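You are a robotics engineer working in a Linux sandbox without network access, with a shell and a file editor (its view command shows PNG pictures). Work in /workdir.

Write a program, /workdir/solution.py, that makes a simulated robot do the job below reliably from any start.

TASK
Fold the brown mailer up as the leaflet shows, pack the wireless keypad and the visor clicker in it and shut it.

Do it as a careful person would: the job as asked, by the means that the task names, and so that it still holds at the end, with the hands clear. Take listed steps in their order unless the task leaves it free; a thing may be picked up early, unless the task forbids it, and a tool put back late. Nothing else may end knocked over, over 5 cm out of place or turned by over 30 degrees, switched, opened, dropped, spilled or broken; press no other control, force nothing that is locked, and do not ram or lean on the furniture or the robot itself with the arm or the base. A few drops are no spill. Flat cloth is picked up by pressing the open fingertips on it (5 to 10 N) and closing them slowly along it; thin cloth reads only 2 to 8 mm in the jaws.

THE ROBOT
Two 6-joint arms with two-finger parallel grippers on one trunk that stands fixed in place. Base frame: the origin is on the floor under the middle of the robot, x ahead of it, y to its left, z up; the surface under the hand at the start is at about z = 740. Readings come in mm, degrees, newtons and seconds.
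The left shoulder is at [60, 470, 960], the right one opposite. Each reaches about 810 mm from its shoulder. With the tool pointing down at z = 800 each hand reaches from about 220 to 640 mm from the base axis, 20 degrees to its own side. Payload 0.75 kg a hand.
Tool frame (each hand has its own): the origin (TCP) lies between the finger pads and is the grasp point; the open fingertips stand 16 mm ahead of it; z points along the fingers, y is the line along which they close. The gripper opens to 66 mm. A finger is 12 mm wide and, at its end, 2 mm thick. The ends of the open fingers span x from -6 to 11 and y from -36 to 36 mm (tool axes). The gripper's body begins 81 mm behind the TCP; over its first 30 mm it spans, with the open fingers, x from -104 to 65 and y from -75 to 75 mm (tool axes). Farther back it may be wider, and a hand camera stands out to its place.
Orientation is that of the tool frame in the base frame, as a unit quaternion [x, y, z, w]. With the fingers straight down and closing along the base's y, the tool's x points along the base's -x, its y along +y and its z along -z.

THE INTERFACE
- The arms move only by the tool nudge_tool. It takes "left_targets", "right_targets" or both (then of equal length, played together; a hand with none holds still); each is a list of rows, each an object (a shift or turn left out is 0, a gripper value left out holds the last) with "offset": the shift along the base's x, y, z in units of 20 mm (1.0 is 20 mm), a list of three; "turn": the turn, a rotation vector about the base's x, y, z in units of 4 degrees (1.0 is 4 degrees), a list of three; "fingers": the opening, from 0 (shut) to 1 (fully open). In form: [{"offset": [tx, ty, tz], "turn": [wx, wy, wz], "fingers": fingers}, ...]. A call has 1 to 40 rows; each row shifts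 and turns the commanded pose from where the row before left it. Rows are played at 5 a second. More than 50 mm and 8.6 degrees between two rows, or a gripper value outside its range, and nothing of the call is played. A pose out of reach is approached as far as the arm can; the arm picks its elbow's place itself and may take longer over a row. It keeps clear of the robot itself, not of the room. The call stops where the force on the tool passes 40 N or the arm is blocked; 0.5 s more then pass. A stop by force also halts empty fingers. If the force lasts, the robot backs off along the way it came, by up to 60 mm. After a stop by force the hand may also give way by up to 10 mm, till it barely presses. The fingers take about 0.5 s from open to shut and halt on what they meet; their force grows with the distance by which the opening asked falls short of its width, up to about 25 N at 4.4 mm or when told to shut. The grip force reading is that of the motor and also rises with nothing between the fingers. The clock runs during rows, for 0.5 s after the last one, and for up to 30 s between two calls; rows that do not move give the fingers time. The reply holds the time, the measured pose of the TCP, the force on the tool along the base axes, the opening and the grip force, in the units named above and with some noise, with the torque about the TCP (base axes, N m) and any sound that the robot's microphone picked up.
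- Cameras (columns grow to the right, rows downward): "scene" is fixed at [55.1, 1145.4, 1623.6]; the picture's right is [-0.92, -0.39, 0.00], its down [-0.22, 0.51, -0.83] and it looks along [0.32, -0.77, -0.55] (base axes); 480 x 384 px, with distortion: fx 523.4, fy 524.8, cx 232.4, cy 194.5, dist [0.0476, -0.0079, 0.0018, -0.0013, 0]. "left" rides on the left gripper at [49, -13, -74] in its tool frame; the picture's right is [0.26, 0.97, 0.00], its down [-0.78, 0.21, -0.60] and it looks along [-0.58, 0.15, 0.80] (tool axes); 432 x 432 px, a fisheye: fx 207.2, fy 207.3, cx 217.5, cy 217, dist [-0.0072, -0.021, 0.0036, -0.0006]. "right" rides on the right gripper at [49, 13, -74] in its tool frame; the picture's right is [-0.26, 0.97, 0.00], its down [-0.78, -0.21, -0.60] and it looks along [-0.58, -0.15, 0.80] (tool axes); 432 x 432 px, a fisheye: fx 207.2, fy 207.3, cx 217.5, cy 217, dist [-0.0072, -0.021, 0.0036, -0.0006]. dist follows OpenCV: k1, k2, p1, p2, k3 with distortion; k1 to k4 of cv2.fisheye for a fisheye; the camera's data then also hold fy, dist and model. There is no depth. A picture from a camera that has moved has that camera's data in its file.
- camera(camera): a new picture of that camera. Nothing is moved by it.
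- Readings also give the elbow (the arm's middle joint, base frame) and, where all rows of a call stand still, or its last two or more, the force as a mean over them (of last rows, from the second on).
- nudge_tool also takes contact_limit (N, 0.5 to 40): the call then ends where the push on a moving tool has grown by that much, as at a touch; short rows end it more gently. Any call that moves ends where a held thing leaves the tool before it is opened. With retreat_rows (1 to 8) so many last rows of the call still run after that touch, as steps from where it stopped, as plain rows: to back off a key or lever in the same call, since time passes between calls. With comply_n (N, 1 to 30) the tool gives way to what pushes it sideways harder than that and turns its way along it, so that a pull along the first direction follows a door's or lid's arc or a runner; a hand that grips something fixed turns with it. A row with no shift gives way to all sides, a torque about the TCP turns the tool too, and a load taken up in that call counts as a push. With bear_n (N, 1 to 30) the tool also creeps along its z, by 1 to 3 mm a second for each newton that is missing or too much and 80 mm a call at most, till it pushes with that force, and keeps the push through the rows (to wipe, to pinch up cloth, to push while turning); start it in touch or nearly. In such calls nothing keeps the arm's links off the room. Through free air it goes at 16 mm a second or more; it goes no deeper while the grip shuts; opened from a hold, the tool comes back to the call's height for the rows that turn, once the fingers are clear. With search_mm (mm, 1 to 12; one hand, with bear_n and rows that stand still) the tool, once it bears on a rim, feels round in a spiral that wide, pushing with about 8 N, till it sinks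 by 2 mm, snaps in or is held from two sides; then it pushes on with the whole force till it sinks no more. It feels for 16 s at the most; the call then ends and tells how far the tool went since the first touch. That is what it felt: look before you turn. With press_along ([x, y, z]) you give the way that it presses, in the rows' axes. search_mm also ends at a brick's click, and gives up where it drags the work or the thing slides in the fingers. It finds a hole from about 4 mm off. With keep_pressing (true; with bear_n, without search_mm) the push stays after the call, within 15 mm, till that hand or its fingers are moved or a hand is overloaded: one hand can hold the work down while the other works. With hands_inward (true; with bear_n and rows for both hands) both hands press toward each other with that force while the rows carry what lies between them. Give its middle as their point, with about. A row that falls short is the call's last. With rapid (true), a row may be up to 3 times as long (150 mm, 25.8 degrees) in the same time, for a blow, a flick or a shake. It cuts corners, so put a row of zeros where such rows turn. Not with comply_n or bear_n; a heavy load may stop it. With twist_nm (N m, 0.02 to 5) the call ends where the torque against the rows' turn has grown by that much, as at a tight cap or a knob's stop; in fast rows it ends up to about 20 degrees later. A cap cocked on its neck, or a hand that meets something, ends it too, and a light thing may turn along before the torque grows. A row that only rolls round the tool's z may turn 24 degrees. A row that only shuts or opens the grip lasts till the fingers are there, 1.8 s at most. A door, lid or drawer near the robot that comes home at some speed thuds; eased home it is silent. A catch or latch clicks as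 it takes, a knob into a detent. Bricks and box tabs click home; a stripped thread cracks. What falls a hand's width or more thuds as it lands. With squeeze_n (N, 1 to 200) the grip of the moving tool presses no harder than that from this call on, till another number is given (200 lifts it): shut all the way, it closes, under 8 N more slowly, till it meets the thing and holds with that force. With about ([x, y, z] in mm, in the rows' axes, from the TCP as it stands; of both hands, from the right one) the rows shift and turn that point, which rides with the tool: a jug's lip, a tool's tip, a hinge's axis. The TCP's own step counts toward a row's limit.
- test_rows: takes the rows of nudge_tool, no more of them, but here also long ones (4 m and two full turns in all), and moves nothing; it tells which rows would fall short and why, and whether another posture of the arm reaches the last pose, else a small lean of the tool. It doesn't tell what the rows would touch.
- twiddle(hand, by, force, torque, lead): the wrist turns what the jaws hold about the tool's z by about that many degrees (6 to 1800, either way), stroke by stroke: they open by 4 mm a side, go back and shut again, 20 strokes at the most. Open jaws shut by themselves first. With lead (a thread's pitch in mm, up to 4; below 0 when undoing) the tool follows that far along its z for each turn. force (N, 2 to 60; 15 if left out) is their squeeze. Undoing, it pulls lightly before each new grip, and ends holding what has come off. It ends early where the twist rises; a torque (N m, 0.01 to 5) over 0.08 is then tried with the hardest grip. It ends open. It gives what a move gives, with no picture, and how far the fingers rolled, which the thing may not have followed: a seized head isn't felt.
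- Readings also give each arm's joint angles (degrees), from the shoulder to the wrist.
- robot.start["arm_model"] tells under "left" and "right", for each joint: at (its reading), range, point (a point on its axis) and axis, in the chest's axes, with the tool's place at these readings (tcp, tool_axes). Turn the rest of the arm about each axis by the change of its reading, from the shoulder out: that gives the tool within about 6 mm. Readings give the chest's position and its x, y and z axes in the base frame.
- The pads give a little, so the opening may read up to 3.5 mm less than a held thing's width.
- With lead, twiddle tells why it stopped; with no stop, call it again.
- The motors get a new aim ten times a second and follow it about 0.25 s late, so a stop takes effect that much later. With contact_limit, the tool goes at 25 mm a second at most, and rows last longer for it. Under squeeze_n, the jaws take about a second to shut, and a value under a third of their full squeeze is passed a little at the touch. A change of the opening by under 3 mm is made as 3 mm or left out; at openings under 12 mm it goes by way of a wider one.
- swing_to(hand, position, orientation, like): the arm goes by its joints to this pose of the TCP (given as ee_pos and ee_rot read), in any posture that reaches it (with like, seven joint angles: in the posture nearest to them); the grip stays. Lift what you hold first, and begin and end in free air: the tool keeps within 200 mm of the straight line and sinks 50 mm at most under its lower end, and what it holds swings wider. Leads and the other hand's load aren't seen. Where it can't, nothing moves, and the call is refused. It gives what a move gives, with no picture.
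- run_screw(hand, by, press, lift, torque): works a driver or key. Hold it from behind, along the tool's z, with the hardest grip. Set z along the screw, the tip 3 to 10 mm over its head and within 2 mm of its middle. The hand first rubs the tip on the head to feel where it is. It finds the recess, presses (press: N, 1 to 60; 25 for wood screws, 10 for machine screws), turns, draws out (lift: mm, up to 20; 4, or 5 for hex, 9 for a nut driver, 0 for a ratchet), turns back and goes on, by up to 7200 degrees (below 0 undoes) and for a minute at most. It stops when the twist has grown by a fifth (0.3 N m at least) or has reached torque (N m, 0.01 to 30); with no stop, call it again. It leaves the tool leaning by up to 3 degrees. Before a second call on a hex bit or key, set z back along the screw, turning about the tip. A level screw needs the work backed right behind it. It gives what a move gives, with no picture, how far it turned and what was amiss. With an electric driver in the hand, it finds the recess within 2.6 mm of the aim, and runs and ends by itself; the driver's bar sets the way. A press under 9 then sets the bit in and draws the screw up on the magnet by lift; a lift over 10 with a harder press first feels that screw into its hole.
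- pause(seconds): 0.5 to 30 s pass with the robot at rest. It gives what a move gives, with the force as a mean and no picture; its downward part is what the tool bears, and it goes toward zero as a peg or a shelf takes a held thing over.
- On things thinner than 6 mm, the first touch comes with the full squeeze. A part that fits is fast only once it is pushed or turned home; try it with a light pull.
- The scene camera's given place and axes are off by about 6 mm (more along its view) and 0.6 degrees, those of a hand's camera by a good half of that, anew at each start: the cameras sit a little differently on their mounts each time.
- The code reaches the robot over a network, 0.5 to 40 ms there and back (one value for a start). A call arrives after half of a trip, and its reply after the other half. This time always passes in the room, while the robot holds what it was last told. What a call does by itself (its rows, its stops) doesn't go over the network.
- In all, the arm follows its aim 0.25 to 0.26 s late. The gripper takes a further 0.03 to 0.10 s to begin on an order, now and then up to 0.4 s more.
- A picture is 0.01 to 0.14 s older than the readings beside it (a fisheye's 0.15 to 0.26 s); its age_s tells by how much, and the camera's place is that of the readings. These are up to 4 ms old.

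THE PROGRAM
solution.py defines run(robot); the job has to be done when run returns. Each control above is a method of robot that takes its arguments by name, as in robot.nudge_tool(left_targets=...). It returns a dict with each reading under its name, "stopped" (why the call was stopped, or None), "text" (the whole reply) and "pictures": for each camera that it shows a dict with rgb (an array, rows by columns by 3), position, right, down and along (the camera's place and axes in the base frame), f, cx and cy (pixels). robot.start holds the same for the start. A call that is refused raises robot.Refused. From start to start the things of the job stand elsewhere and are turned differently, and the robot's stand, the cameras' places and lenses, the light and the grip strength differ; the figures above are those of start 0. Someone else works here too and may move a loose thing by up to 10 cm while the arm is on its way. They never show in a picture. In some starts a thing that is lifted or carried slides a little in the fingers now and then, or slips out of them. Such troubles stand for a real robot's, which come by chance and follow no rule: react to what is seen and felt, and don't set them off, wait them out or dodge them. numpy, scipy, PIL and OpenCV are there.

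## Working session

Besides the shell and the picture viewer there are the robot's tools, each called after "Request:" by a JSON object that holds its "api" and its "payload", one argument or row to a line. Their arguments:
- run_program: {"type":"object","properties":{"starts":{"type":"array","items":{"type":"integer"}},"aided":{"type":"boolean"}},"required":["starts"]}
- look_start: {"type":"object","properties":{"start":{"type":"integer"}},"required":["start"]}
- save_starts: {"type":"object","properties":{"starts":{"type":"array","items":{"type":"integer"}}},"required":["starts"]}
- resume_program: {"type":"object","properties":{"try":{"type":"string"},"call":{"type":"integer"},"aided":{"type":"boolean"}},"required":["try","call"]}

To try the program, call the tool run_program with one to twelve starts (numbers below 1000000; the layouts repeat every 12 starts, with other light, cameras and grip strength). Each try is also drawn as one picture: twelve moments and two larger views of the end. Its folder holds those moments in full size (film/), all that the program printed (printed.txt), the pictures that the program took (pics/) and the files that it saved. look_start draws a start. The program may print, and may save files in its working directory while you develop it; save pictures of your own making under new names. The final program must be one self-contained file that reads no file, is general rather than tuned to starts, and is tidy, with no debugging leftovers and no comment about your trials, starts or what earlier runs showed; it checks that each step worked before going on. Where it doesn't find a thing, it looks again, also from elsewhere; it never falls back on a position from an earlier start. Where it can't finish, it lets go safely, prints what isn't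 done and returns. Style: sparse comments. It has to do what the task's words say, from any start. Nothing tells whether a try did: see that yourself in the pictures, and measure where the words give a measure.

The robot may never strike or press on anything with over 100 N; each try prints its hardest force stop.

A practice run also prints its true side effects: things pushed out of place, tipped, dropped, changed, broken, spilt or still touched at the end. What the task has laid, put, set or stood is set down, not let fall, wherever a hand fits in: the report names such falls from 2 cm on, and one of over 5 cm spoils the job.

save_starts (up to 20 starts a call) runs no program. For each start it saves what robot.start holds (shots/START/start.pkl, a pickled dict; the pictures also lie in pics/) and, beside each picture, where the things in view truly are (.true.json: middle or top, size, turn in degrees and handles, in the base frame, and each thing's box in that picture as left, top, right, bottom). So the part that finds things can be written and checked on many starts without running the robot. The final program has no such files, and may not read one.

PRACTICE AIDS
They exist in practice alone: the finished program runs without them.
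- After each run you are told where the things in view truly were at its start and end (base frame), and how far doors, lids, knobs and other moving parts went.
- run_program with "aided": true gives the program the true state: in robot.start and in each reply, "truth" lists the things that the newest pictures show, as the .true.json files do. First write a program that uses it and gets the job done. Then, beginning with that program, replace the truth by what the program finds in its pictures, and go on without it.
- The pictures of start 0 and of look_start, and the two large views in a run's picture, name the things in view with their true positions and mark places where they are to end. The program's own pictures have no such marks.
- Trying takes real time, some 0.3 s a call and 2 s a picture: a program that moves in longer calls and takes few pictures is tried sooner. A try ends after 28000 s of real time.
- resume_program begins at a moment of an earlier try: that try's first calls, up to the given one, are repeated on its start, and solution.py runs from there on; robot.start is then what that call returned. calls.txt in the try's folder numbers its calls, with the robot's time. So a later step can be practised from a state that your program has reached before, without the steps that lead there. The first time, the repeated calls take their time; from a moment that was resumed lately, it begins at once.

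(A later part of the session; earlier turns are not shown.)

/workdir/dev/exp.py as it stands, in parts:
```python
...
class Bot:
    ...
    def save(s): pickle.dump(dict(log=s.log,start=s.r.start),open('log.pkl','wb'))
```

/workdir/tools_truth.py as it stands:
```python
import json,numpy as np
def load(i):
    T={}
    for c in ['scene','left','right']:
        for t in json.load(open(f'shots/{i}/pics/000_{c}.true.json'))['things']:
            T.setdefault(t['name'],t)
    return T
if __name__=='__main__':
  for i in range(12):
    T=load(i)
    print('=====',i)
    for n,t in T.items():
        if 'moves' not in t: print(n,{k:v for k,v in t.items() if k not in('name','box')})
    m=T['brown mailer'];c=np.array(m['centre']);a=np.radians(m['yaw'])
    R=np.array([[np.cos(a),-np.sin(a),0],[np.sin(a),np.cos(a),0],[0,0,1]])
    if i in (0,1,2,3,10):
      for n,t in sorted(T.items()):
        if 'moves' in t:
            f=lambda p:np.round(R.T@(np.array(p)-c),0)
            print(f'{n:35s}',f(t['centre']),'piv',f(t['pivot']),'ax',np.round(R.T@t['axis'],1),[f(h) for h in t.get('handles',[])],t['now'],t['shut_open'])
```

Request:
{"api": "run_program", "payload": {
  "starts": [0],
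  "aided": true
}}

```text
start 0: the program ran to its end; ended at 197 s after 168 calls; force stops 2, the hardest at 40 N; side effects: none; picture: runs/003_start0/film.png
truly, at the start (base frame, mm): brown mailer middle [348.0, 23.0, 741.0], turned -118.0 degrees; wireless keypad middle [548.0, -341.0, 749.0], turned 74.0 degrees; brown mailer inside top [352.0, 21.0, 743.0], turned -118.0 degrees; visor clicker middle [425.0, 338.0, 748.0], turned -137.0 degrees; brown mailer right wall top middle [276.0, -112.0, 741.0], turned to 0.0 degrees (shut 90.0, open 0.0); brown mailer right back ear middle [372.0, -114.0, 741.0], turned to 0.0 degrees (shut 90.0, open 0.0); brown mailer right inner wall middle [261.0, -141.0, 741.0], turned to 0.0 degrees (shut 90.0, open 0.0); brown mailer right outer wall middle [292.0, -82.0, 741.0], turned to -0.0 degrees (shut 90.0, open 0.0); brown mailer right lid wing middle [454.0, -146.0, 741.0], turned to 0.0 degrees (shut 90.0, open 0.0); brown mailer right front ear middle [221.0, -34.0, 741.0], turned to -0.0 degrees (shut 90.0, open 0.0); brown mailer back wall middle [425.0, -18.0, 741.0], turned to -0.0 degrees (shut 90.0, open 0.0); brown mailer left front ear middle [324.0, 161.0, 741.0], turned to -0.0 degrees (shut 90.0, open 0.0); brown mailer lid middle [500.0, -58.0, 741.0], turned to -0.0 degrees (shut 90.0, open 0.0); brown mailer front wall middle [272.0, 64.0, 741.0], turned to 0.0 degrees (shut 90.0, open 0.0); brown mailer left outer wall middle [404.0, 128.0, 741.0], turned to -0.0 degrees (shut 90.0, open 0.0); brown mailer left wall top middle [420.0, 158.0, 741.0], turned to 0.0 degrees (shut 90.0, open 0.0)
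truly, at the end (base frame, mm): brown mailer middle [321.0, 163.0, 742.0], turned -127.0 degrees; wireless keypad middle [548.0, -341.0, 749.0], turned 74.0 degrees; brown mailer inside top [324.0, 161.0, 743.0], turned -127.0 degrees; visor clicker middle [444.0, 370.0, 748.0], turned -130.0 degrees; brown mailer left front ear middle [320.0, 303.0, 742.0], turned to 0.0 degrees (shut 90.0, open 0.0); brown mailer left inner wall middle [434.0, 311.0, 742.0], turned to 0.0 degrees (shut 90.0, open 0.0); brown mailer left wall top middle [414.0, 285.0, 742.0], turned to 0.0 degrees (shut 90.0, open 0.0); brown mailer left outer wall middle [393.0, 258.0, 742.0], turned to -0.0 degrees (shut 90.0, open 0.0); brown mailer front wall middle [252.0, 216.0, 742.0], turned to 0.0 degrees (shut 90.0, open 0.0); brown mailer left back ear middle [456.0, 198.0, 742.0], turned to 0.1 degrees (shut 90.0, open 0.0); mailer leaflet middle [654.0, 365.0, 873.0], turned -90.0 degrees; brown mailer right front ear middle [186.0, 128.0, 742.0], turned to 0.0 degrees (shut 90.0, open 0.0); brown mailer back wall middle [390.0, 110.0, 742.0], turned to -0.0 degrees (shut 90.0, open 0.0); brown mailer right outer wall middle [249.0, 69.0, 742.0], turned to 0.0 degrees (shut 90.0, open 0.0); brown mailer left lid wing middle [519.0, 137.0, 742.0], turned to 0.5 degrees (shut 90.0, open 0.0); brown mailer right wall top middle [228.0, 42.0, 742.0], turned to 0.0 degrees (shut 90.0, open 0.0)
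truly, parts that move: brown mailer right wall top turns from 90 (shut) to 0 (open) degrees: 0 at the start, 0 to 0 on the way, 0 at the end; brown mailer right back ear turns from 90 (shut) to 0 (open) degrees: 0 at the start, 0 to 0 on the way, 0 at the end; brown mailer right inner wall turns from 90 (shut) to 0 (open) degrees: 0 at the start, 0 to 0 on the way, 0 at the end; brown mailer right outer wall turns from 90 (shut) to 0 (open) degrees: -0 at the start, -0 to 0.2 on the way, 0 at the end; brown mailer right lid wing turns from 90 (shut) to 0 (open) degrees: 0 at the start, 0 to 0.3 on the way, 0.3 at the end; brown mailer right front ear turns from 90 (shut) to 0 (open) degrees: -0 at the start, -0 to -0 on the way, 0 at the end; brown mailer back wall turns from 90 (shut) to 0 (open) degrees: -0 at the start, -0 to -0 on the way, -0 at the end; brown mailer left front ear turns from 90 (shut) to 0 (open) degrees: -0 at the start, -0 to -0 on the way, 0 at the end
1] [-33.4 -60.3  33.8] F [-1.9, 13.5, 3.5] w 66.0 q [79.4, 70.2, 0.0, 37.1, -54.0, 68.8, 174.3]
16 left pos [ 322.6 -116.2  788.9] err [ -77.4  -68.8 -109. ] [ 20.2 -61.9  42.7] F [0.6, -6.9, 0.1] w 66.0 q [79.4, 70.2, 0.0, 37.3, -53.8, 68.8, 175.0]
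17 left pos [ 322.6 -108.8  786.5] err [ -58.  -110.5 -113.3] [ 20.8 -60.2  32.2] F [1.1, -4.6, -0.9] w 66.0 q [79.4, 70.2, 0.0, 37.8, -53.7, 70.4, 175.5]
18 left pos [ 322.2 -107.3  784. ] err [ -81.9 -195.7  -71.7] [ -8.2 -36.5  71.3] F [1.8, -8.6, -0.4] w 66.0 q [79.4, 70.2, 0.0, 38.1, -53.7, 70.4, 175.5]
19 left pos [ 320.6 -113.   793.5] err [  10.8   -6.4 -113.6] [-44.9 -39.1  77.9] F [-1.6, 15.4, 3.3] w 66.0 q [79.7, 70.5, 0.0, 35.9, -53.6, 71.3, 173.5]
20 left pos [ 320.4 -113.1  793.2] err [ -47.2   28.1 -114.2] [-18.4 -50.8  15.5] F [1.5, -4.7, 0.5] w 66.0 q [79.8, 70.7, 0.0, 35.7, -53.6, 71.5, 173.4]
21 left pos [352.3  13.9 767.1] err [-50.2  10.  -83.8] [-24.6 -23.1  48.6] F [-5.9, -2.4, 18.0] w 64.4 q [47.3, 44.1, 0.0, 88.0, 48.8, 39.0, 55.1]
STOP stopped in row 4 (left hand): the force on the tool passed its limit at 40 N (the readings are from after the stop); the commanded pose is now the measured one
22 left pos [365.2  16.  770.9] err [0. 0. 0.] [0. 0. 0.] F [-4.1, 4.3, 1.2] w 65.8 q [47.8, 41.2, 0.0, 95.0, 60.5, 27.1, 47.3]
23 left pos [401.9 -16.  791.7] err [-38.9  39.7 -19.5] [-25.3   5.5  52.6] F [-9.9, 10.9, 1.6] w 66.0 q [49.3, 70.1, 0.0, 24.5, 16.9, 88.5, 54.9]
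24 left pos [304.9   0.7 806.5] err [-20.1  38.  -36.4] [-30.2  -6.   32. ] F [2.4, -6.4, -4.6] w 66.0 q [65.2, 31.3, 0.0, 106.0, -51.1, 9.4, 175.3]
25 left pos [305.6   7.9 813.6] err [ -50.3  -88.3 -101.2] [ -9.5 -15.6   3.9] F [2.7, -6.6, -3.4] w 66.0 q [64.7, 29.5, 0.0, 107.5, -50.0, 9.4, 175.6]
26 left pos [ 243.8 -119.   804.7] err [-47.8 -90.6 -88. ] [-16.  -11.4   0.1] F [-2.9, 12.5, 1.0] w 66.0 q [74.0, 53.3, 0.0, 55.3, -5.1, 55.0, 116.6]
27 left pos [360.2 -33.5 788.1] err [-50.5 -89.5 -86.6] [-16.7  -7.7   7. ] F [-7.6, 8.6, 1.7] w 66.0 q [51.4, 53.2, 0.0, 61.2, 27.9, 58.9, 71.9]
28 left pos [370.2 -55.7 790.5] err [ -90.6   -0.7 -100. ] [-30.1 -15.1  47. ] F [-10.3, 11.6, 2.0] w 66.0 q [51.3, 69.3, 0.0, 28.3, 26.1, 81.7, 73.5]
STOP stopped in row 9 (left hand): the force on the tool passed its limit at 40 N (the readings are from after the stop); the commanded pose is now the measured one
29 left pos [327.2 -50.5 773.4] err [0. 0. 0.] [0. 0. 0.] F [-0.4, -1.1, 2.1] w 65.1 q [47.3, 61.4, 0.0, 59.7, 57.9, 67.5, 18.6]
```

```bash
cd /workdir; cut -c1-190 runs/003_start0/printed.txt | head -95
```

```text
still right pos [ 348.8 -104.   903.8] err [-1.2 -4.   3.8] [ 0.  -0.2  0. ] F [-2.7, -3.0, 1.0] w 66.0 q [51.8, 25.6, 0.0, 84.1, -0.2, 70.1, 51.9]
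still right pos [ 349.  -103.2  903.8] err [-1.  -3.2  3.8] [ 0.2 -0.5 -0.1] F [-1.9, -2.0, 1.3] w 66.0 q [51.8, 25.6, 0.0, 84.1, -0.2, 69.9, 52.0]
still right pos [ 349.1 -103.1  903.7] err [-0.9 -3.1  3.7] [ 0.2 -0.5 -0.1] F [-2.3, -4.0, 1.6] w 66.0 q [51.8, 25.6, 0.0, 84.1, -0.2, 69.9, 52.0]
ax0 2 right pos [ 349.6 -102.7  902.1] err [-2.4 -2.7  2.1] [ 0.1 -0.3 -0.1] F [-6.0, -6.3, -0.9] w 66.0 q [51.8, 25.9, 0.0, 83.9, -0.2, 69.9, 52.0]
ax0 2 right pos [ 350.5 -103.1  901.9] err [-3.5 -3.1  1.9] [ 0.1 -0.3 -0.2] F [-5.5, -6.9, -1.2] w 66.0 q [51.7, 26.0, 0.0, 83.9, -0.2, 69.9, 51.9]
ax0 2 right pos [ 353.4 -102.4  901.6] err [-2.6 -2.4  1.6] [ 0.2 -0.3 -0.2] F [-5.5, -6.7, -1.1] w 66.0 q [51.5, 26.4, 0.0, 83.3, -0.2, 70.0, 51.7]
ax0 2 right pos [ 355.1 -102.8  902. ] err [-2.9 -2.8  2. ] [ 0.2 -0.3 -0.2] F [-6.3, -7.1, -1.4] w 66.0 q [51.3, 26.4, 0.0, 83.1, -0.2, 70.1, 51.4]
ax0 2 right pos [ 356.1 -102.8  901.6] err [-3.9 -2.8  1.6] [ 0.2 -0.3 -0.2] F [-5.0, -6.7, -2.1] w 66.0 q [51.2, 26.6, 0.0, 82.9, -0.2, 70.1, 51.3]
ax0 2 right pos [ 358.9 -103.1  902.2] err [-3.1 -3.1  2.2] [ 0.2 -0.3 -0.2] F [-6.4, -6.4, -1.2] w 66.0 q [50.9, 26.8, 0.0, 82.4, -0.2, 70.3, 51.1]
ax0 -2 right pos [ 359.  -103.   902.2] err [-1.  -3.   2.2] [ 0.2 -0.3 -0.2] F [-1.9, -2.3, 0.3] w 66.0 q [50.9, 26.8, 0.0, 82.4, -0.2, 70.3, 51.1]
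ax0 -2 right pos [ 358.  -102.5  902. ] err [ 0.  -2.5  2. ] [ 0.2 -0.3 -0.1] F [1.7, 1.4, 1.4] w 66.0 q [51.0, 26.9, 0.0, 82.4, -0.2, 70.3, 51.2]
ax0 -2 right pos [ 356.6 -101.7  901.7] err [ 0.6 -1.7  1.7] [ 0.1 -0.3 -0.1] F [3.7, 3.0, 1.4] w 66.0 q [51.2, 26.9, 0.0, 82.5, -0.1, 70.3, 51.4]
ax0 -2 right pos [ 354.4 -101.9  899.8] err [ 0.4 -1.9 -0.2] [ 0.  -0.2 -0.1] F [3.2, 3.6, 1.1] w 66.0 q [51.4, 26.9, 0.0, 82.8, -0.1, 70.2, 51.6]
ax0 -2 right pos [ 352.4 -101.7  898.3] err [ 0.4 -1.7 -1.7] [-0.2 -0.1 -0.1] F [5.1, 5.4, 1.2] w 66.0 q [51.6, 26.9, 0.0, 83.2, -0.1, 70.1, 51.8]
ax0 -2 right pos [ 350.  -102.1  896.4] err [ 0.  -2.1 -3.6] [-0.5  0.1 -0.2] F [5.3, 5.5, 0.8] w 66.0 q [51.8, 26.8, 0.0, 83.6, -0.1, 70.0, 52.0]
ax0 -2 right pos [ 347.7 -102.9  893.8] err [-0.3 -2.9 -6.2] [-0.6  0.3 -0.2] F [5.3, 6.8, 0.5] w 66.0 q [52.0, 26.8, 0.0, 84.1, -0.1, 69.7, 52.2]
ax0 -2 right pos [ 345.4 -103.3  892.1] err [-0.6 -3.3 -7.9] [-0.8  0.5 -0.2] F [5.5, 7.2, 0.1] w 66.0 q [52.1, 26.8, 0.0, 84.5, -0.1, 69.6, 52.4]
ax1 2 right pos [ 344.6 -102.3  892.2] err [-1.4 -4.3 -7.8] [-0.8  0.5 -0.2] F [0.9, 0.3, -1.7] w 66.0 q [52.3, 26.8, 0.0, 84.5, -0.1, 69.6, 52.5]
ax1 2 right pos [ 343.1 -100.9  892.7] err [-2.9 -4.9 -7.3] [-0.7  0.5 -0.2] F [-1.9, -3.6, -2.7] w 66.0 q [52.6, 26.8, 0.0, 84.4, -0.1, 69.6, 52.7]
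ax1 2 right pos [343.9 -99.3 894.2] err [-2.1 -5.3 -5.8] [-0.5  0.2 -0.2] F [-3.4, -4.5, -2.2] w 66.0 q [52.6, 26.8, 0.0, 84.1, -0.1, 69.6, 52.8]
ax1 2 right pos [343.7 -97.4 896.3] err [-2.3 -5.4 -3.7] [-0.3  0.1 -0.2] F [-3.9, -5.4, -2.4] w 66.0 q [52.8, 26.8, 0.0, 83.7, -0.1, 69.9, 52.9]
ax1 2 right pos [344.9 -95.3 899. ] err [-1.1 -5.3 -1. ] [ 0.  -0.2 -0.2] F [-4.6, -6.3, -2.0] w 66.0 q [52.8, 26.8, 0.0, 83.1, -0.1, 70.0, 53.0]
ax1 2 right pos [344.9 -92.4 901. ] err [-1.1 -4.4  1. ] [ 0.2 -0.5 -0.2] F [-5.6, -7.6, -0.5] w 66.0 q [53.0, 26.9, 0.0, 82.6, -0.1, 70.2, 53.2]
ax1 -2 right pos [344.9 -92.3 901.1] err [-1.1 -2.3  1.1] [ 0.3 -0.5 -0.1] F [-3.3, -3.3, -0.1] w 66.0 q [53.0, 26.9, 0.0, 82.5, -0.1, 70.2, 53.2]
ax1 -2 right pos [344.7 -92.6 900.6] err [-1.3 -0.6  0.6] [ 0.2 -0.2 -0.1] F [3.2, 3.4, 1.9] w 66.0 q [53.0, 26.9, 0.0, 82.6, -0.1, 70.1, 53.2]
ax1 -2 right pos [343.8 -94.2 898.7] err [-2.2 -0.2 -1.3] [ 0.  -0.2 -0.2] F [3.4, 4.7, 1.5] w 66.0 q [53.0, 26.9, 0.0, 83.0, -0.1, 70.1, 53.2]
ax1 -2 right pos [343.7 -96.7 896. ] err [-2.3 -0.7 -4. ] [-0.3  0.  -0.2] F [3.0, 5.3, 1.4] w 66.0 q [52.8, 26.9, 0.0, 83.6, -0.1, 69.8, 53.0]
ax1 -2 right pos [343.8 -98.  895. ] err [-2.2  0.  -5. ] [-0.5  0.1 -0.2] F [4.3, 6.4, 1.5] w 66.0 q [52.7, 26.9, 0.0, 83.8, -0.1, 69.8, 52.9]
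ax1 -2 right pos [ 343.5 -100.2  892.9] err [-2.5 -0.2 -7.1] [-0.7  0.3 -0.2] F [4.6, 6.2, -0.5] w 66.0 q [52.6, 26.8, 0.0, 84.3, -0.1, 69.7, 52.8]
ax1 -2 right pos [ 342.9 -102.8  890.4] err [-3.1 -0.8 -9.6] [-0.9  0.5 -0.2] F [5.3, 8.1, -0.1] w 66.0 q [52.4, 26.8, 0.0, 84.8, -0.1, 69.4, 52.7]
ax1 -2 right pos [ 343.6 -104.6  889.3] err [ -2.4  -0.6 -10.7] [-1.   0.6 -0.2] F [6.1, 8.0, -0.4] w 66.0 q [52.2, 26.7, 0.0, 85.2, -0.1, 69.2, 52.5]
ax2 2 right pos [ 344.  -104.9  889.6] err [ -2.   -0.9 -12.4] [-1.   0.6 -0.2] F [3.0, 3.7, -2.8] w 66.0 q [52.2, 26.7, 0.0, 85.2, -0.1, 69.2, 52.4]
ax2 2 right pos [ 343.8 -105.4  891.6] err [ -2.2  -1.4 -12.4] [-1.   0.5 -0.2] F [2.1, 3.8, -2.1] w 66.0 q [52.2, 26.5, 0.0, 85.2, -0.1, 69.4, 52.4]
ax2 2 right pos [ 343.6 -106.2  891.8] err [ -2.4  -2.2 -14.2] [-1.   0.7 -0.2] F [1.5, 3.8, -3.4] w 66.0 q [52.1, 26.4, 0.0, 85.2, -0.1, 69.6, 52.4]
ax2 2 right pos [ 342.8 -106.9  892.6] err [ -3.2  -2.9 -15.4] [-1.3  0.8 -0.2] F [0.6, 0.1, -4.3] w 66.0 q [52.1, 26.4, 0.0, 85.2, -0.1, 70.0, 52.4]
ax2 2 right pos [ 342.6 -107.4  893.8] err [ -3.4  -3.4 -16.2] [-1.3  0.8 -0.2] F [-0.7, -0.2, -4.6] w 66.0 q [52.1, 26.2, 0.0, 85.1, -0.1, 70.3, 52.4]
ax2 2 right pos [ 342.3 -107.7  896.2] err [ -3.7  -3.7 -15.8] [-1.4  0.9 -0.2] F [-0.9, -0.6, -4.9] w 66.0 q [52.1, 26.0, 0.0, 85.0, -0.1, 70.6, 52.4]
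ax2 -2 right pos [ 342.4 -107.5  896.6] err [ -3.6  -3.5 -13.4] [-1.3  0.9 -0.2] F [2.1, 2.8, -1.6] w 66.0 q [52.1, 26.0, 0.0, 85.0, -0.1, 70.6, 52.4]
ax2 -2 right pos [ 343.  -106.9  896.7] err [ -3.   -2.9 -11.3] [-1.1  0.7 -0.3] F [2.3, 3.8, -0.8] w 66.0 q [52.1, 26.0, 0.0, 85.0, -0.1, 70.4, 52.4]
ax2 -2 right pos [ 343.5 -106.2  896.9] err [-2.5 -2.2 -9.1] [-0.9  0.5 -0.2] F [3.5, 4.9, -0.2] w 66.0 q [52.1, 25.9, 0.0, 85.0, -0.1, 70.1, 52.4]
ax2 -2 right pos [ 343.8 -105.8  896.9] err [-2.2 -1.8 -7.1] [-0.8  0.5 -0.2] F [4.4, 6.5, -0.4] w 66.0 q [52.1, 25.9, 0.0, 85.0, -0.1, 69.9, 52.4]
ax2 -2 right pos [ 344.2 -105.6  896.1] err [-1.8 -1.6 -5.9] [-0.6  0.2 -0.3] F [4.5, 6.2, 0.4] w 66.0 q [52.1, 25.9, 0.0, 85.2, -0.1, 69.5, 52.4]
ax2 -2 right pos [ 344.6 -105.2  896. ] err [-1.4 -1.2 -4. ] [-0.3  0.1 -0.3] F [2.7, 5.8, 1.7] w 66.0 q [52.1, 25.9, 0.0, 85.3, -0.1, 69.3, 52.4]
ax2 -2 right pos [ 345.1 -104.7  894.7] err [-0.9 -0.7 -3.3] [-0.2  0.  -0.3] F [3.2, 4.6, 1.0] w 66.0 q [52.1, 25.9, 0.0, 85.5, -0.1, 68.8, 52.4]
ax2 -2 right pos [ 345.2 -104.7  893.9] err [-0.8 -0.7 -2.1] [-0.1 -0.1 -0.3] F [2.3, 4.7, 1.5] w 66.0 q [52.1, 25.9, 0.0, 85.7, -0.1, 68.5, 52.3]
0 right pos [366.6  23.9 913.7] err [ -6.9 -44.2  -5. ] [ 2.8  2.7 -4.6] F [-0.7, -2.6, -0.1] w 66.0 q [61.6, 61.6, 0.0, 16.8, -10.2, 103.1, 44.8]
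1 right pos [ 404.2 -151.5  800.3] err [ -7.6 -44.   -0.1] [ 0.8  2.9 -5. ] F [3.0, 2.1, 1.4] w 66.0 q [34.5, 43.5, 0.0, 77.4, 20.7, 73.5, 16.1]
2 right pos [415.1 -71.8 829.6] err [ -22.6 -141.6  -40.8] [ 19.5   6.9 -27.8] F [-3.9, -4.3, 0.9] w 66.0 q [46.7, 70.3, 0.0, 17.5, 4.6, 112.4, 22.4]
3 right pos [373.7 -40.4 827.5] err [ -25.5 -144.1  -56.6] [ 24.5 -15.7 -14.5] F [5.0, 8.4, -2.9] w 66.0 q [58.2, 32.0, 0.0, 93.9, -22.0, 32.6, 119.6]
4 right pos [ 401.5 -194.5  844.1] err [ -26.4 -140.9  -40.5] [ 10.2  -0.4 -33.1] F [-9.2, -5.2, 1.2] w 66.0 q [26.6, 43.3, 0.0, 74.3, 27.9, 91.4, 33.2]
5 right pos [ 310.  -187.2  793.7] err [ -25.1 -143.4  -46.6] [ 26.4  12.2 -17.6] F [5.4, 3.9, -3.7] w 66.0 q [38.0, 20.1, 0.0, 124.4, 42.3, 31.0, -5.7]
6 right pos [ 424.5 -157.5  801.2] err [ -27.7 -143.1  -40.6] [ 11.5   7.9 -31.4] F [-7.1, -3.3, 2.3] w 66.0 q [20.7, 45.6, 0.0, 89.3, 60.3, 69.9, 17.9]
7 right pos [ 262.1 -161.   836.2] err [ -25.2 -144.1  -44.8] [ 24.3   2.9 -23.3] F [5.3, 4.6, -2.8] w 66.0 q [46.9, 13.7, 0.0, 121.6, 28.9, 41.3, 33.8]
8 right pos [ 449.3 -154.4  768.3] err [ -28.  -143.9  -39.3] [ 12.5  -9.9 -30.1] F [-4.4, -3.2, 4.2] w 66.0 q [32.4, 35.9, 0.0, 117.2, 137.5, 25.4, -14.4]
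9 right pos [ 305.2 -145.5  759.2] err [ -28.3 -146.7  -47.6] [ 17.8 -15.8 -23.7] F [-2.0, -3.0, -1.9] w 66.0 q [48.5, 29.3, 0.0, 112.9, 17.4, 32.3, 79.1]
10 right pos [273.  -73.3 832.2] err [ -26.2 -148.6  -55.2] [ 26.2 -11.6 -15.4] F [-0.2, -0.6, -4.2] w 66.0 q [65.2, 22.9, 0.0, 105.9, -12.4, 38.9, 104.6]
11 right pos [349.8 -95.7 866.7] err [ -39.3 -133.8  -53.8] [ 15.1  -9.8 -16.7] F [4.3, 5.6, -3.2] w 66.0 q [53.0, 15.0, 0.0, 121.7, -43.4, 2.4, 154.3]
12 right pos [ 349.5 -103.7  866.2] err [-47.4 -49.  -63.2] [ 15.1 -10.  -50.1] F [4.7, 6.0, -3.4] w 66.0 q [51.2, 14.2, 0.0, 124.1, -48.5, -1.7, 156.6]
13 right pos [ 348.3 -104.2  865.3] err [ -46.  -124.   -36.9] [  51.7  -12.5 -120.9] F [1.2, 2.5, -2.3] w 66.0 q [50.8, 14.2, 0.0, 124.2, -62.7, -2.4, 169.1]
14 right pos [ 348.6 -104.4  865.3] err [ 36.8 -45.8 -29.5] [ 18.  -24.5 -50.4] F [3.1, 2.8, -3.5] w 66.0 q [50.8, 14.1, 0.0, 124.2, -62.2, -2.3, 169.7]
15 right pos [ 475.8 -273.2  902.5] err [ 35.4 -42.6 -21.9] [ 37.8  34.  -32.5] F [-7.9, 1.0, 1.5] w 66.0 q [1.4, 40.0, 0.0, 90.3, -111.2, -90.0, 132.8]
16 right pos [ 399.  -139.8  810.2] err [ 36.1 -49.7 -20. ] [  1.6 -18.4 -56.6] F [-3.7, -4.9, 2.0] w 66.0 q [53.1, 27.1, 0.0, 125.3, 47.8, -29.5, 99.5]
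17 right pos [ 410.8 -128.5  900.9] err [ 34.8 -46.1 -20.1] [ 40.  16. -41.] F [-6.9, -2.4, 1.2] w 66.0 q [24.3, 26.2, 0.0, 109.0, -96.3, -57.3, 144.7]
18 right pos [509.1   0.6 786.4] err [ 38.9 -48.6 -15.7] [ -7.3 -35.1 -47.9] F [-7.3, -13.3, 6.8] w 65.3 q [57.7, 63.2, 0.0, 50.1, 127.7, -54.3, 11.4]
19 right pos [520.9  -2.7 774.6] err [ 17.8 -54.  -34.1] [ 31.2 -42.2 -97. ] F [-9.9, -5.5, -0.3] w 66.0 q [46.5, 54.9, 0.0, 64.4, 171.4, -25.9, -71.6]
20 right pos [405.9 -42.6 795.2] err [ 16.6 -52.1 -36.2] [-22.4 -54.5 -95.6] F [-1.9, -4.0, -1.2] w 66.0 q [62.8, 49.7, 0.0, 70.0, 140.7, -63.0, 14.9]
21 right pos [372.3 -49.1 846.6] err [ 17.6 -46.1 -25.4] [ 93.3  14.  -60.6] F [1.6, 3.0, -0.9] w 66.0 q [52.9, 34.1, 0.0, 123.7, -1.7, -53.2, 82.8]
22 right pos [434.9 -91.5 840.5] err [ 12.4 -49.8 -40.9] [ 69.9   3.8 -86.5] F [-2.5, -1.2, -4.4] w 66.0 q [43.5, 31.5, 0.0, 120.1, -7.8, -38.1, 104.3]
23 right pos [445.1 -94.2 796.1] err [ 14.5 -47.4 -22.8] [ 69.9   6.4 -87.8] F [-5.4, -3.2, 2.7] w 66.0 q [35.5, 37.0, 0.0, 110.1, -56.4, -29.7, 124.7]
24 right pos [ 297.8 -115.4  874.4] err [ 40.6 -45.7 -33.5] [ 62.  -33.8 -72.5] F [-0.2, -4.9, 2.9] w 66.0 q [83.1, 33.6, 0.0, 121.4, 83.6, -77.2, 85.7]
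25 right pos [361.5 -15.8 860.6] err [  4.4 -93.  -30.7] [ -2.8 -83.1 -47.8] F [-3.6, -13.8, 2.7] w 66.0 q [75.4, 68.9, 0.0, 39.1, 113.7, -104.3, 28.6]
26 right pos [380.1  12.1 820.6] err [  -3.4 -109.3  -35.3] [ 70.2 -23.2 -93.5] F [-8.6, 0.4, -3.8] w 66.0 q [57.2, 36.0, 0.0, 92.4, 171.3, -15.1, -82.4]
27 right pos [ 398.9 -112.   882.7] err [  -3.3 -101.3  -29.5] [  14.2    3.1 -121.9] F [3.4, 5.5, -3.7] w 66.0 q [56.7, 18.2, 0.0, 116.5, 95.5, -25.8, 76.1]
28 right pos [ 309.9 -181.2  811.1] err [  -1.  -101.   -12.7] [  67.9   24.  -100.1] F [1.7, 2.3, 2.5] w 66.0 q [39.5, 28.8, 0.0, 149.3, -21.0, -63.6, 116.4]
29 right pos [ 415.8 -219.1  853.9] err [-38.6 -94.4 -43.4] [  28.8   14.4 -118.5] F [-0.7, 0.1, -4.0] w 66.0 q [18.7, 18.8, 0.0, 128.5, -79.7, -39.0, 175.3]
0 left pos [388.7 -69.5 818.2] err [-1.7  3.4 -3.5] [ 1.2 -0.3 -0.1] F [-8.4, 14.3, -0.9] w 66.0 q [61.2, 65.5, 0.0, 27.8, -8.3, 76.9, 112.6]
1 left pos [373.3 -64.5 827.1] err [ 52.6 -14.8 -41.3] [-21.8 -27.   52.5] F [-0.5, 0.4, 0.8] w 66.0 q [60.8, 70.9, 0.0, 14.7, -3.8, 89.4, 99.7]
2 left pos [415.2  56.6 842.7] err [ 48.4 -14.4 -57.7] [11.5 10.  61.9] F [7.9, -6.5, -2.4] w 66.0 q [36.7, 37.4, 0.0, 86.7, 51.4, 49.6, 75.1]
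3 left pos [497.9   1.3 794.8] err [ 37.7  -0.7 -30.6] [ -0.1 -25.9  47.7] F [-9.5, 11.6, 1.5] w 66.0 q [52.6, 70.3, 0.0, 24.2, -19.2, 75.0, 170.0]
4 left pos [517.9  25.  842.8] err [ 28.1 -15.7 -53.9] [ 11.1 -19.4  71. ] F [-5.5, 3.8, 0.4] w 66.0 q [39.6, 69.9, 0.0, 15.3, 14.9, 84.5, 121.1]
5 left pos [303.5  21.7 788.7] err [ 30.1 -12.7 -62.7] [-37.2  26.9  58.3] F [4.0, -4.1, -3.7] w 66.0 q [53.1, 33.6, 0.0, 113.6, 113.7, 23.9, -34.1]
6 left pos [473.8 -74.2 765.4] err [ 12.3  -3.4 -51.2] [10.6 -9.3 65.9] F [-10.1, 13.4, 1.9] w 66.0 q [54.2, 70.2, 0.0, 31.5, -6.3, 52.4, 172.8]
7 left pos [446.2 -48.9 770.6] err [ 28.5 -18.6 -50.7] [ 12.8   4.2 108.4] F [-12.6, 11.0, 2.8] w 66.0 q [42.8, 70.3, 0.0, 35.1, 40.9, 65.2, 81.3]
8 left pos [443.8 -12.3 806.1] err [ 30.5 -25.8 -96.6] [-5.7 -7.7 85. ] F [3.4, -3.5, -4.5] w 66.0 q [54.1, 45.2, 0.0, 75.9, -17.5, 28.2, 175.1]
9 left pos [334.7 -32.8 835.8] err [ 30.8 -23.5 -92.7] [-39.3  28.   70.7] F [0.1, 0.7, -4.7] w 66.0 q [53.6, 35.7, 0.0, 91.8, 54.7, 28.1, 27.1]
10 left pos [411.2 -93.7 820.6] err [ -2.3   3.9 -57.8] [-48.5 -19.   71.3] F [-6.5, 10.7, 1.3] w 66.0 q [55.7, 69.3, 0.0, 21.1, 8.4, 71.5, 79.5]
11 left pos [ 320.6 -115.2  788.4] err [  2.7   6.  -53.9] [-44.9 -57.1  42.2] F [-2.0, 15.7, 3.8] w 66.0 q [79.7, 69.8, 0.0, 38.4, -54.5, 68.6, 175.3]
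12 left pos [ 321.8 -114.7  789.4] err [-166.1  -71.9  -21.9] [  3.6 -68.6  11.8] F [-3.1, 15.5, 2.8] w 66.0 q [79.6, 70.2, 0.0, 37.6, -54.5, 69.2, 175.5]
13 left pos [ 322.3 -113.9  782.1] err [-168.6  -89.5  -47.2] [ -8.2 -76.9  51.7] F [1.7, -9.5, -1.1] w 66.0 q [79.4, 70.2, 0.0, 38.7, -54.3, 68.0, 175.5]
14 left pos [ 322.3 -113.6  781.6] err [ -91.9 -177.4  -18.4] [-31.6 -50.5  95.2] F [1.5, -8.8, -1.0] w 66.0 q [79.4, 70.2, 0.0, 38.8, -54.3, 68.0, 175.5]
15 left pos [ 323.1 -117.2  790.5] err [ -83.2   69.1 -137.1] [-33.4 -60.3  33.8] F [-1.9, 13.5, 3.5] w 66.0 q [79.4, 70.2, 0.0, 37.1, -54.0, 68.8, 174.3]
16 left pos [ 322.6 -116.2  788.9] err [ -77.4  -68.8 -109. ] [ 20.2 -61.9  42.7] F [0.6, -6.9, 0.1] w 66.0 q [79.4, 70.2, 0.0, 37.3, -53.8, 68.8, 175.0]
17 left pos [ 322.6 -108.8  786.5] err [ -58.  -110.5 -113.3] [ 20.8 -60.2  32.2] F [1.1, -4.6, -0.9] w 66.0 q [79.4, 70.2, 0.0, 37.8, -53.7, 70.4, 175.5]
18 left pos [ 322.2 -107.3  784. ] err [ -81.9 -195.7  -71.7] [ -8.2 -36.5  71.3] F [1.8, -8.6, -0.4] w 66.0 q [79.4, 70.2, 0.0, 38.1, -53.7, 70.4, 175.5]
19 left pos [ 320.6 -113.   793.5] err [  10.8   -6.4 -113.6] [-44.9 -39.1  77.9] F [-1.6, 15.4, 3.3] w 66.0 q [79.7, 70.5, 0.0, 35.9, -53.6, 71.3, 173.5]
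```

```bash
cd /workdir; cat > dev/r2.py <<'E'
import sys;sys.path[:0]=['/workdir','/workdir/dev']
from base import *
L=pickle.load(open('runs/003_start0/log.pkl','rb'))['log']
ims=[L[i]['pic']['rgb'] for i in (0,1,3,7,10,11)]
a=np.vstack([np.hstack(ims[:3]),np.hstack(ims[3:])])
Image.fromarray(a).resize((1944,1296),Image.LANCZOS).save('v/a.png')
for l in L[:20]: print([t['centre'] for t in l['truth'] if t['name']=='brown mailer'],end='')
E
python3 dev/r2.py; which gcc g++ cc; python3 -c "import matplotlib" 
```

```text
[[348.0, 23.0, 741.0]][[348.0, 23.0, 741.0]][[348.0, 23.0, 741.0]][[348.0, 23.0, 741.0]][[348.0, 23.0, 741.0]][[348.0, 23.0, 741.0]][[348.0, 23.0, 741.0]][[348.0, 23.0, 741.0]][[348.0, 23.0, 741.0]][[341.0, 23.0, 742.0]][[341.0, 23.0, 742.0]][[341.0, 23.0, 742.0]][[341.0, 23.0, 742.0]][[341.0, 23.0, 742.0]][[341.0, 23.0, 742.0]][[341.0, 23.0, 742.0]][[341.0, 23.0, 742.0]][[341.0, 23.0, 742.0]][[344.0, 27.0, 742.0]][[352.0, 21.0, 742.0]]which: no gcc in (/usr/local/sbin:/usr/local/bin:/usr/sbin:/usr/bin:/sbin:/bin)
which: no g++ in (/usr/local/sbin:/usr/local/bin:/usr/sbin:/usr/bin:/sbin:/bin)
which: no cc in (/usr/local/sbin:/usr/local/bin:/usr/sbin:/usr/bin:/sbin:/bin)
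Traceback (most recent call last):
  File "<string>", line 1, in <module>
    import matplotlib
ModuleNotFoundError: No module named 'matplotlib'
```

View /workdir/v/a.png

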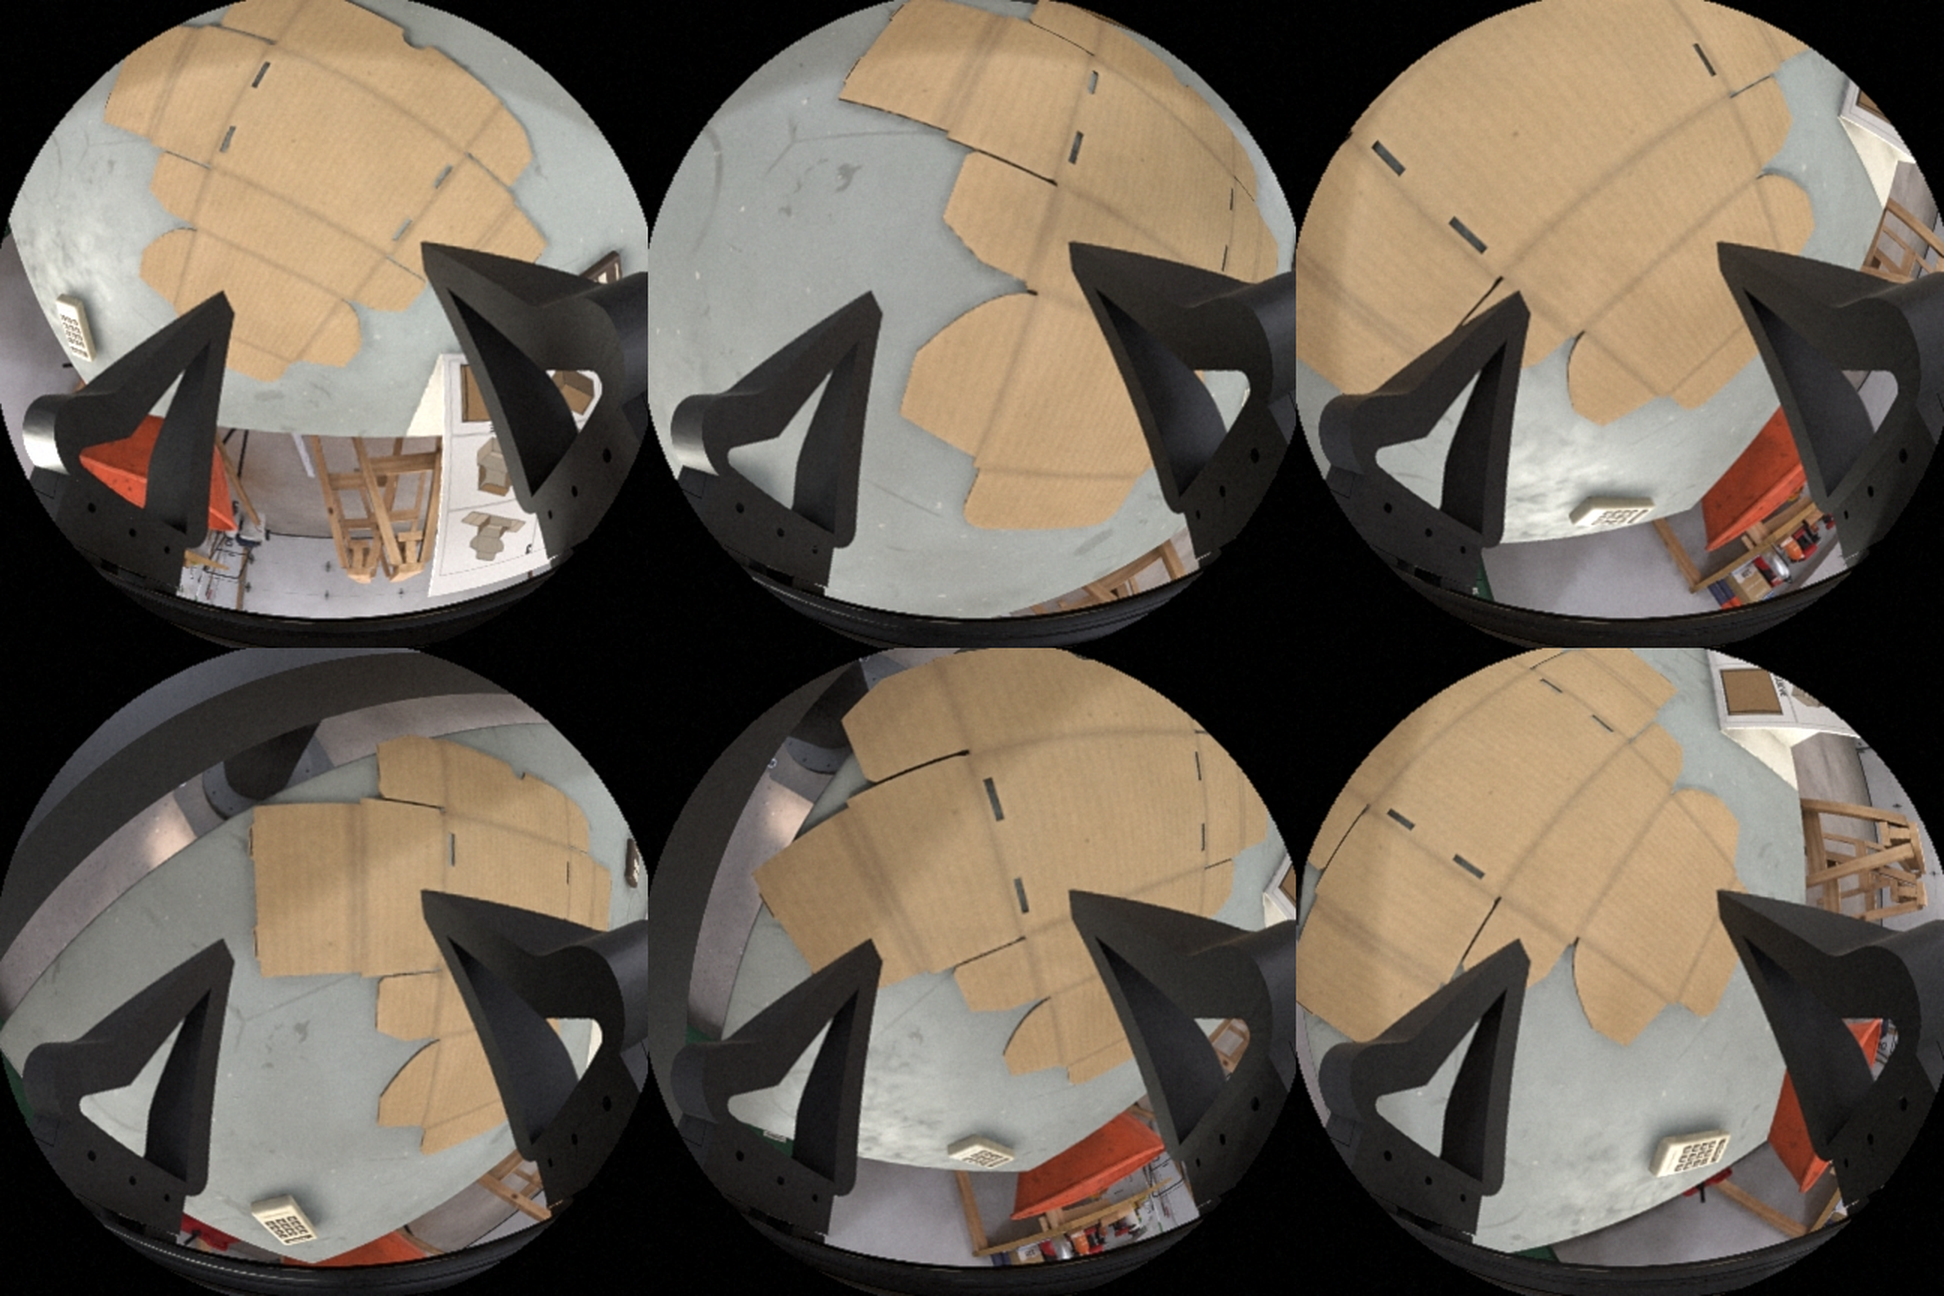

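Request:
{"api": "save_starts", "payload": {
  "starts": [12,13,14,15,16,17,18,19,20,21,22,23,24,31,33,43,45,55,57,67]
}}

```text
shots/12: start.pkl, pics/000_scene.true.json, pics/000_right.true.json, pics/000_left.true.json
shots/13: start.pkl, pics/000_scene.true.json, pics/000_right.true.json, pics/000_left.true.json
shots/14: start.pkl, pics/000_scene.true.json, pics/000_right.true.json, pics/000_left.true.json
shots/15: start.pkl, pics/000_scene.true.json, pics/000_right.true.json, pics/000_left.true.json
shots/16: start.pkl, pics/000_scene.true.json, pics/000_right.true.json, pics/000_left.true.json
shots/17: start.pkl, pics/000_scene.true.json, pics/000_right.true.json, pics/000_left.true.json
shots/18: start.pkl, pics/000_scene.true.json, pics/000_right.true.json, pics/000_left.true.json
shots/19: start.pkl, pics/000_scene.true.json, pics/000_right.true.json, pics/000_left.true.json
shots/20: start.pkl, pics/000_scene.true.json, pics/000_right.true.json, pics/000_left.true.json
shots/21: start.pkl, pics/000_scene.true.json, pics/000_right.true.json, pics/000_left.true.json
shots/22: start.pkl, pics/000_scene.true.json, pics/000_right.true.json, pics/000_left.true.json
shots/23: start.pkl, pics/000_scene.true.json, pics/000_right.true.json, pics/000_left.true.json
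shots/24: start.pkl, pics/000_scene.true.json, pics/000_right.true.json, pics/000_left.true.json
shots/31: start.pkl, pics/000_scene.true.json, pics/000_right.true.json, pics/000_left.true.json
shots/33: start.pkl, pics/000_scene.true.json, pics/000_right.true.json, pics/000_left.true.json
shots/43: start.pkl, pics/000_scene.true.json, pics/000_right.true.json, pics/000_left.true.json
shots/45: start.pkl, pics/000_scene.true.json, pics/000_right.true.json, pics/000_left.true.json
shots/55: start.pkl, pics/000_scene.true.json, pics/000_right.true.json, pics/000_left.true.json
shots/57: start.pkl, pics/000_scene.true.json, pics/000_right.true.json, pics/000_left.true.json
shots/67: start.pkl, pics/000_scene.true.json, pics/000_right.true.json, pics/000_left.true.json
```

```bash
cd /workdir; python3 -c "
from PIL import Image,ImageDraw
import pickle
from tools_truth import load
S=[12,13,14,15,16,17,18,19,20,21,22,23,24,31,33,43,45,55,57,67]
W=Image.new('RGB',(360*5,288*4))
for k,i in enumerate(S):
    im=Image.open(f'shots/{i}/pics/000_scene.png').resize((360,288));ImageDraw.Draw(im).text((5,5),str(i),fill='yellow')
    W.paste(im,(360*(k%5),288*(k//5)))
    T=load(i);d=pickle.load(open(f'shots/{i}/start.pkl','rb'))
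    print(i,i%12,*[(T[n]['centre'][:2],T[n]['yaw']) if n in T else None for n in ('brown mailer','wireless keypad','visor clicker','mailer leaflet')],T['brown mailer']['size'],d['left_ee_pos'])
W.save('v/a.png')
"
```

```text
12 0 ([348.0, 23.0], -118.0) ([548.0, -341.0], 74.0) ([426.0, 338.0], -137.0) None [176.0, 113.0, 3.0] [392.3, 144.5, 979.8]
13 1 ([441.0, 10.0], -153.0) ([246.0, -273.0], 178.0) ([696.0, 204.0], -20.0) None [176.0, 113.0, 3.0] [331.4, 712.5, 1044.6]
14 2 ([429.0, -14.0], -140.0) ([366.0, -286.0], -157.0) ([715.0, 193.0], -56.0) None [176.0, 113.0, 3.0] [417.7, 765.8, 965.7]
15 3 ([339.0, -68.0], -140.0) ([284.0, -339.0], 80.0) ([663.0, 125.0], -143.0) None [176.0, 113.0, 3.0] [371.0, 654.7, 975.2]
16 4 ([313.0, 128.0], -108.0) ([417.0, -181.0], 27.0) ([473.0, 342.0], -15.0) None [176.0, 113.0, 3.0] [364.4, 258.9, 1057.0]
17 5 ([357.0, 73.0], -106.0) ([471.0, -181.0], -104.0) ([456.0, 426.0], -152.0) None [176.0, 113.0, 3.0] [380.0, 230.2, 980.5]
18 6 ([331.0, 96.0], -111.0) ([470.0, -185.0], 13.0) ([436.0, 369.0], 82.0) ([654.0, 465.0], -90.0) [176.0, 113.0, 3.0] [385.1, 279.1, 1060.5]
19 7 ([315.0, 5.0], -84.0) ([530.0, -281.0], -144.0) ([429.0, 254.0], 108.0) None [176.0, 113.0, 3.0] [383.7, 166.7, 979.4]
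20 8 ([326.0, 230.0], -111.0) ([424.0, -112.0], -139.0) ([478.0, 490.0], -10.0) None [176.0, 113.0, 3.0] [355.0, 455.9, 975.8]
21 9 ([309.0, 34.0], -94.0) ([499.0, -308.0], -143.0) ([303.0, 350.0], 119.0) None [176.0, 113.0, 3.0] [387.6, 230.4, 1026.5]
22 10 ([442.0, -7.0], -145.0) ([355.0, -295.0], -79.0) ([677.0, 215.0], -93.0) None [176.0, 113.0, 3.0] [413.7, 770.5, 975.4]
23 11 ([240.0, 119.0], -88.0) ([450.0, -162.0], 43.0) ([347.0, 335.0], 41.0) ([554.0, 415.0], -90.0) [176.0, 113.0, 3.0] [428.9, 374.0, 1055.1]
24 0 ([348.0, 23.0], -118.0) ([548.0, -341.0], 74.0) ([426.0, 338.0], -137.0) None [176.0, 113.0, 3.0] [373.5, 189.1, 993.2]
31 7 ([315.0, 5.0], -84.0) ([530.0, -281.0], -144.0) ([429.0, 254.0], 108.0) None [176.0, 113.0, 3.0] [318.7, 155.8, 1052.0]
33 9 ([309.0, 34.0], -94.0) ([499.0, -308.0], -143.0) ([303.0, 350.0], 119.0) None [176.0, 113.0, 3.0] [323.8, 143.8, 1017.8]
43 7 ([315.0, 5.0], -84.0) ([530.0, -281.0], -144.0) ([429.0, 254.0], 108.0) None [176.0, 113.0, 3.0] [333.0, 121.1, 1024.0]
45 9 ([309.0, 34.0], -94.0) ([499.0, -308.0], -143.0) ([303.0, 350.0], 119.0) None [176.0, 113.0, 3.0] [326.4, 138.3, 1023.1]
55 7 ([315.0, 5.0], -84.0) ([530.0, -281.0], -144.0) ([429.0, 254.0], 108.0) None [176.0, 113.0, 3.0] [267.9, 112.1, 1068.9]
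57 9 ([309.0, 34.0], -94.0) ([499.0, -308.0], -143.0) ([303.0, 350.0], 119.0) None [176.0, 113.0, 3.0] [315.5, 161.6, 1062.3]
67 7 ([315.0, 5.0], -84.0) ([530.0, -281.0], -144.0) ([429.0, 254.0], 108.0) None [176.0, 113.0, 3.0] [322.6, 147.8, 1056.4]
```

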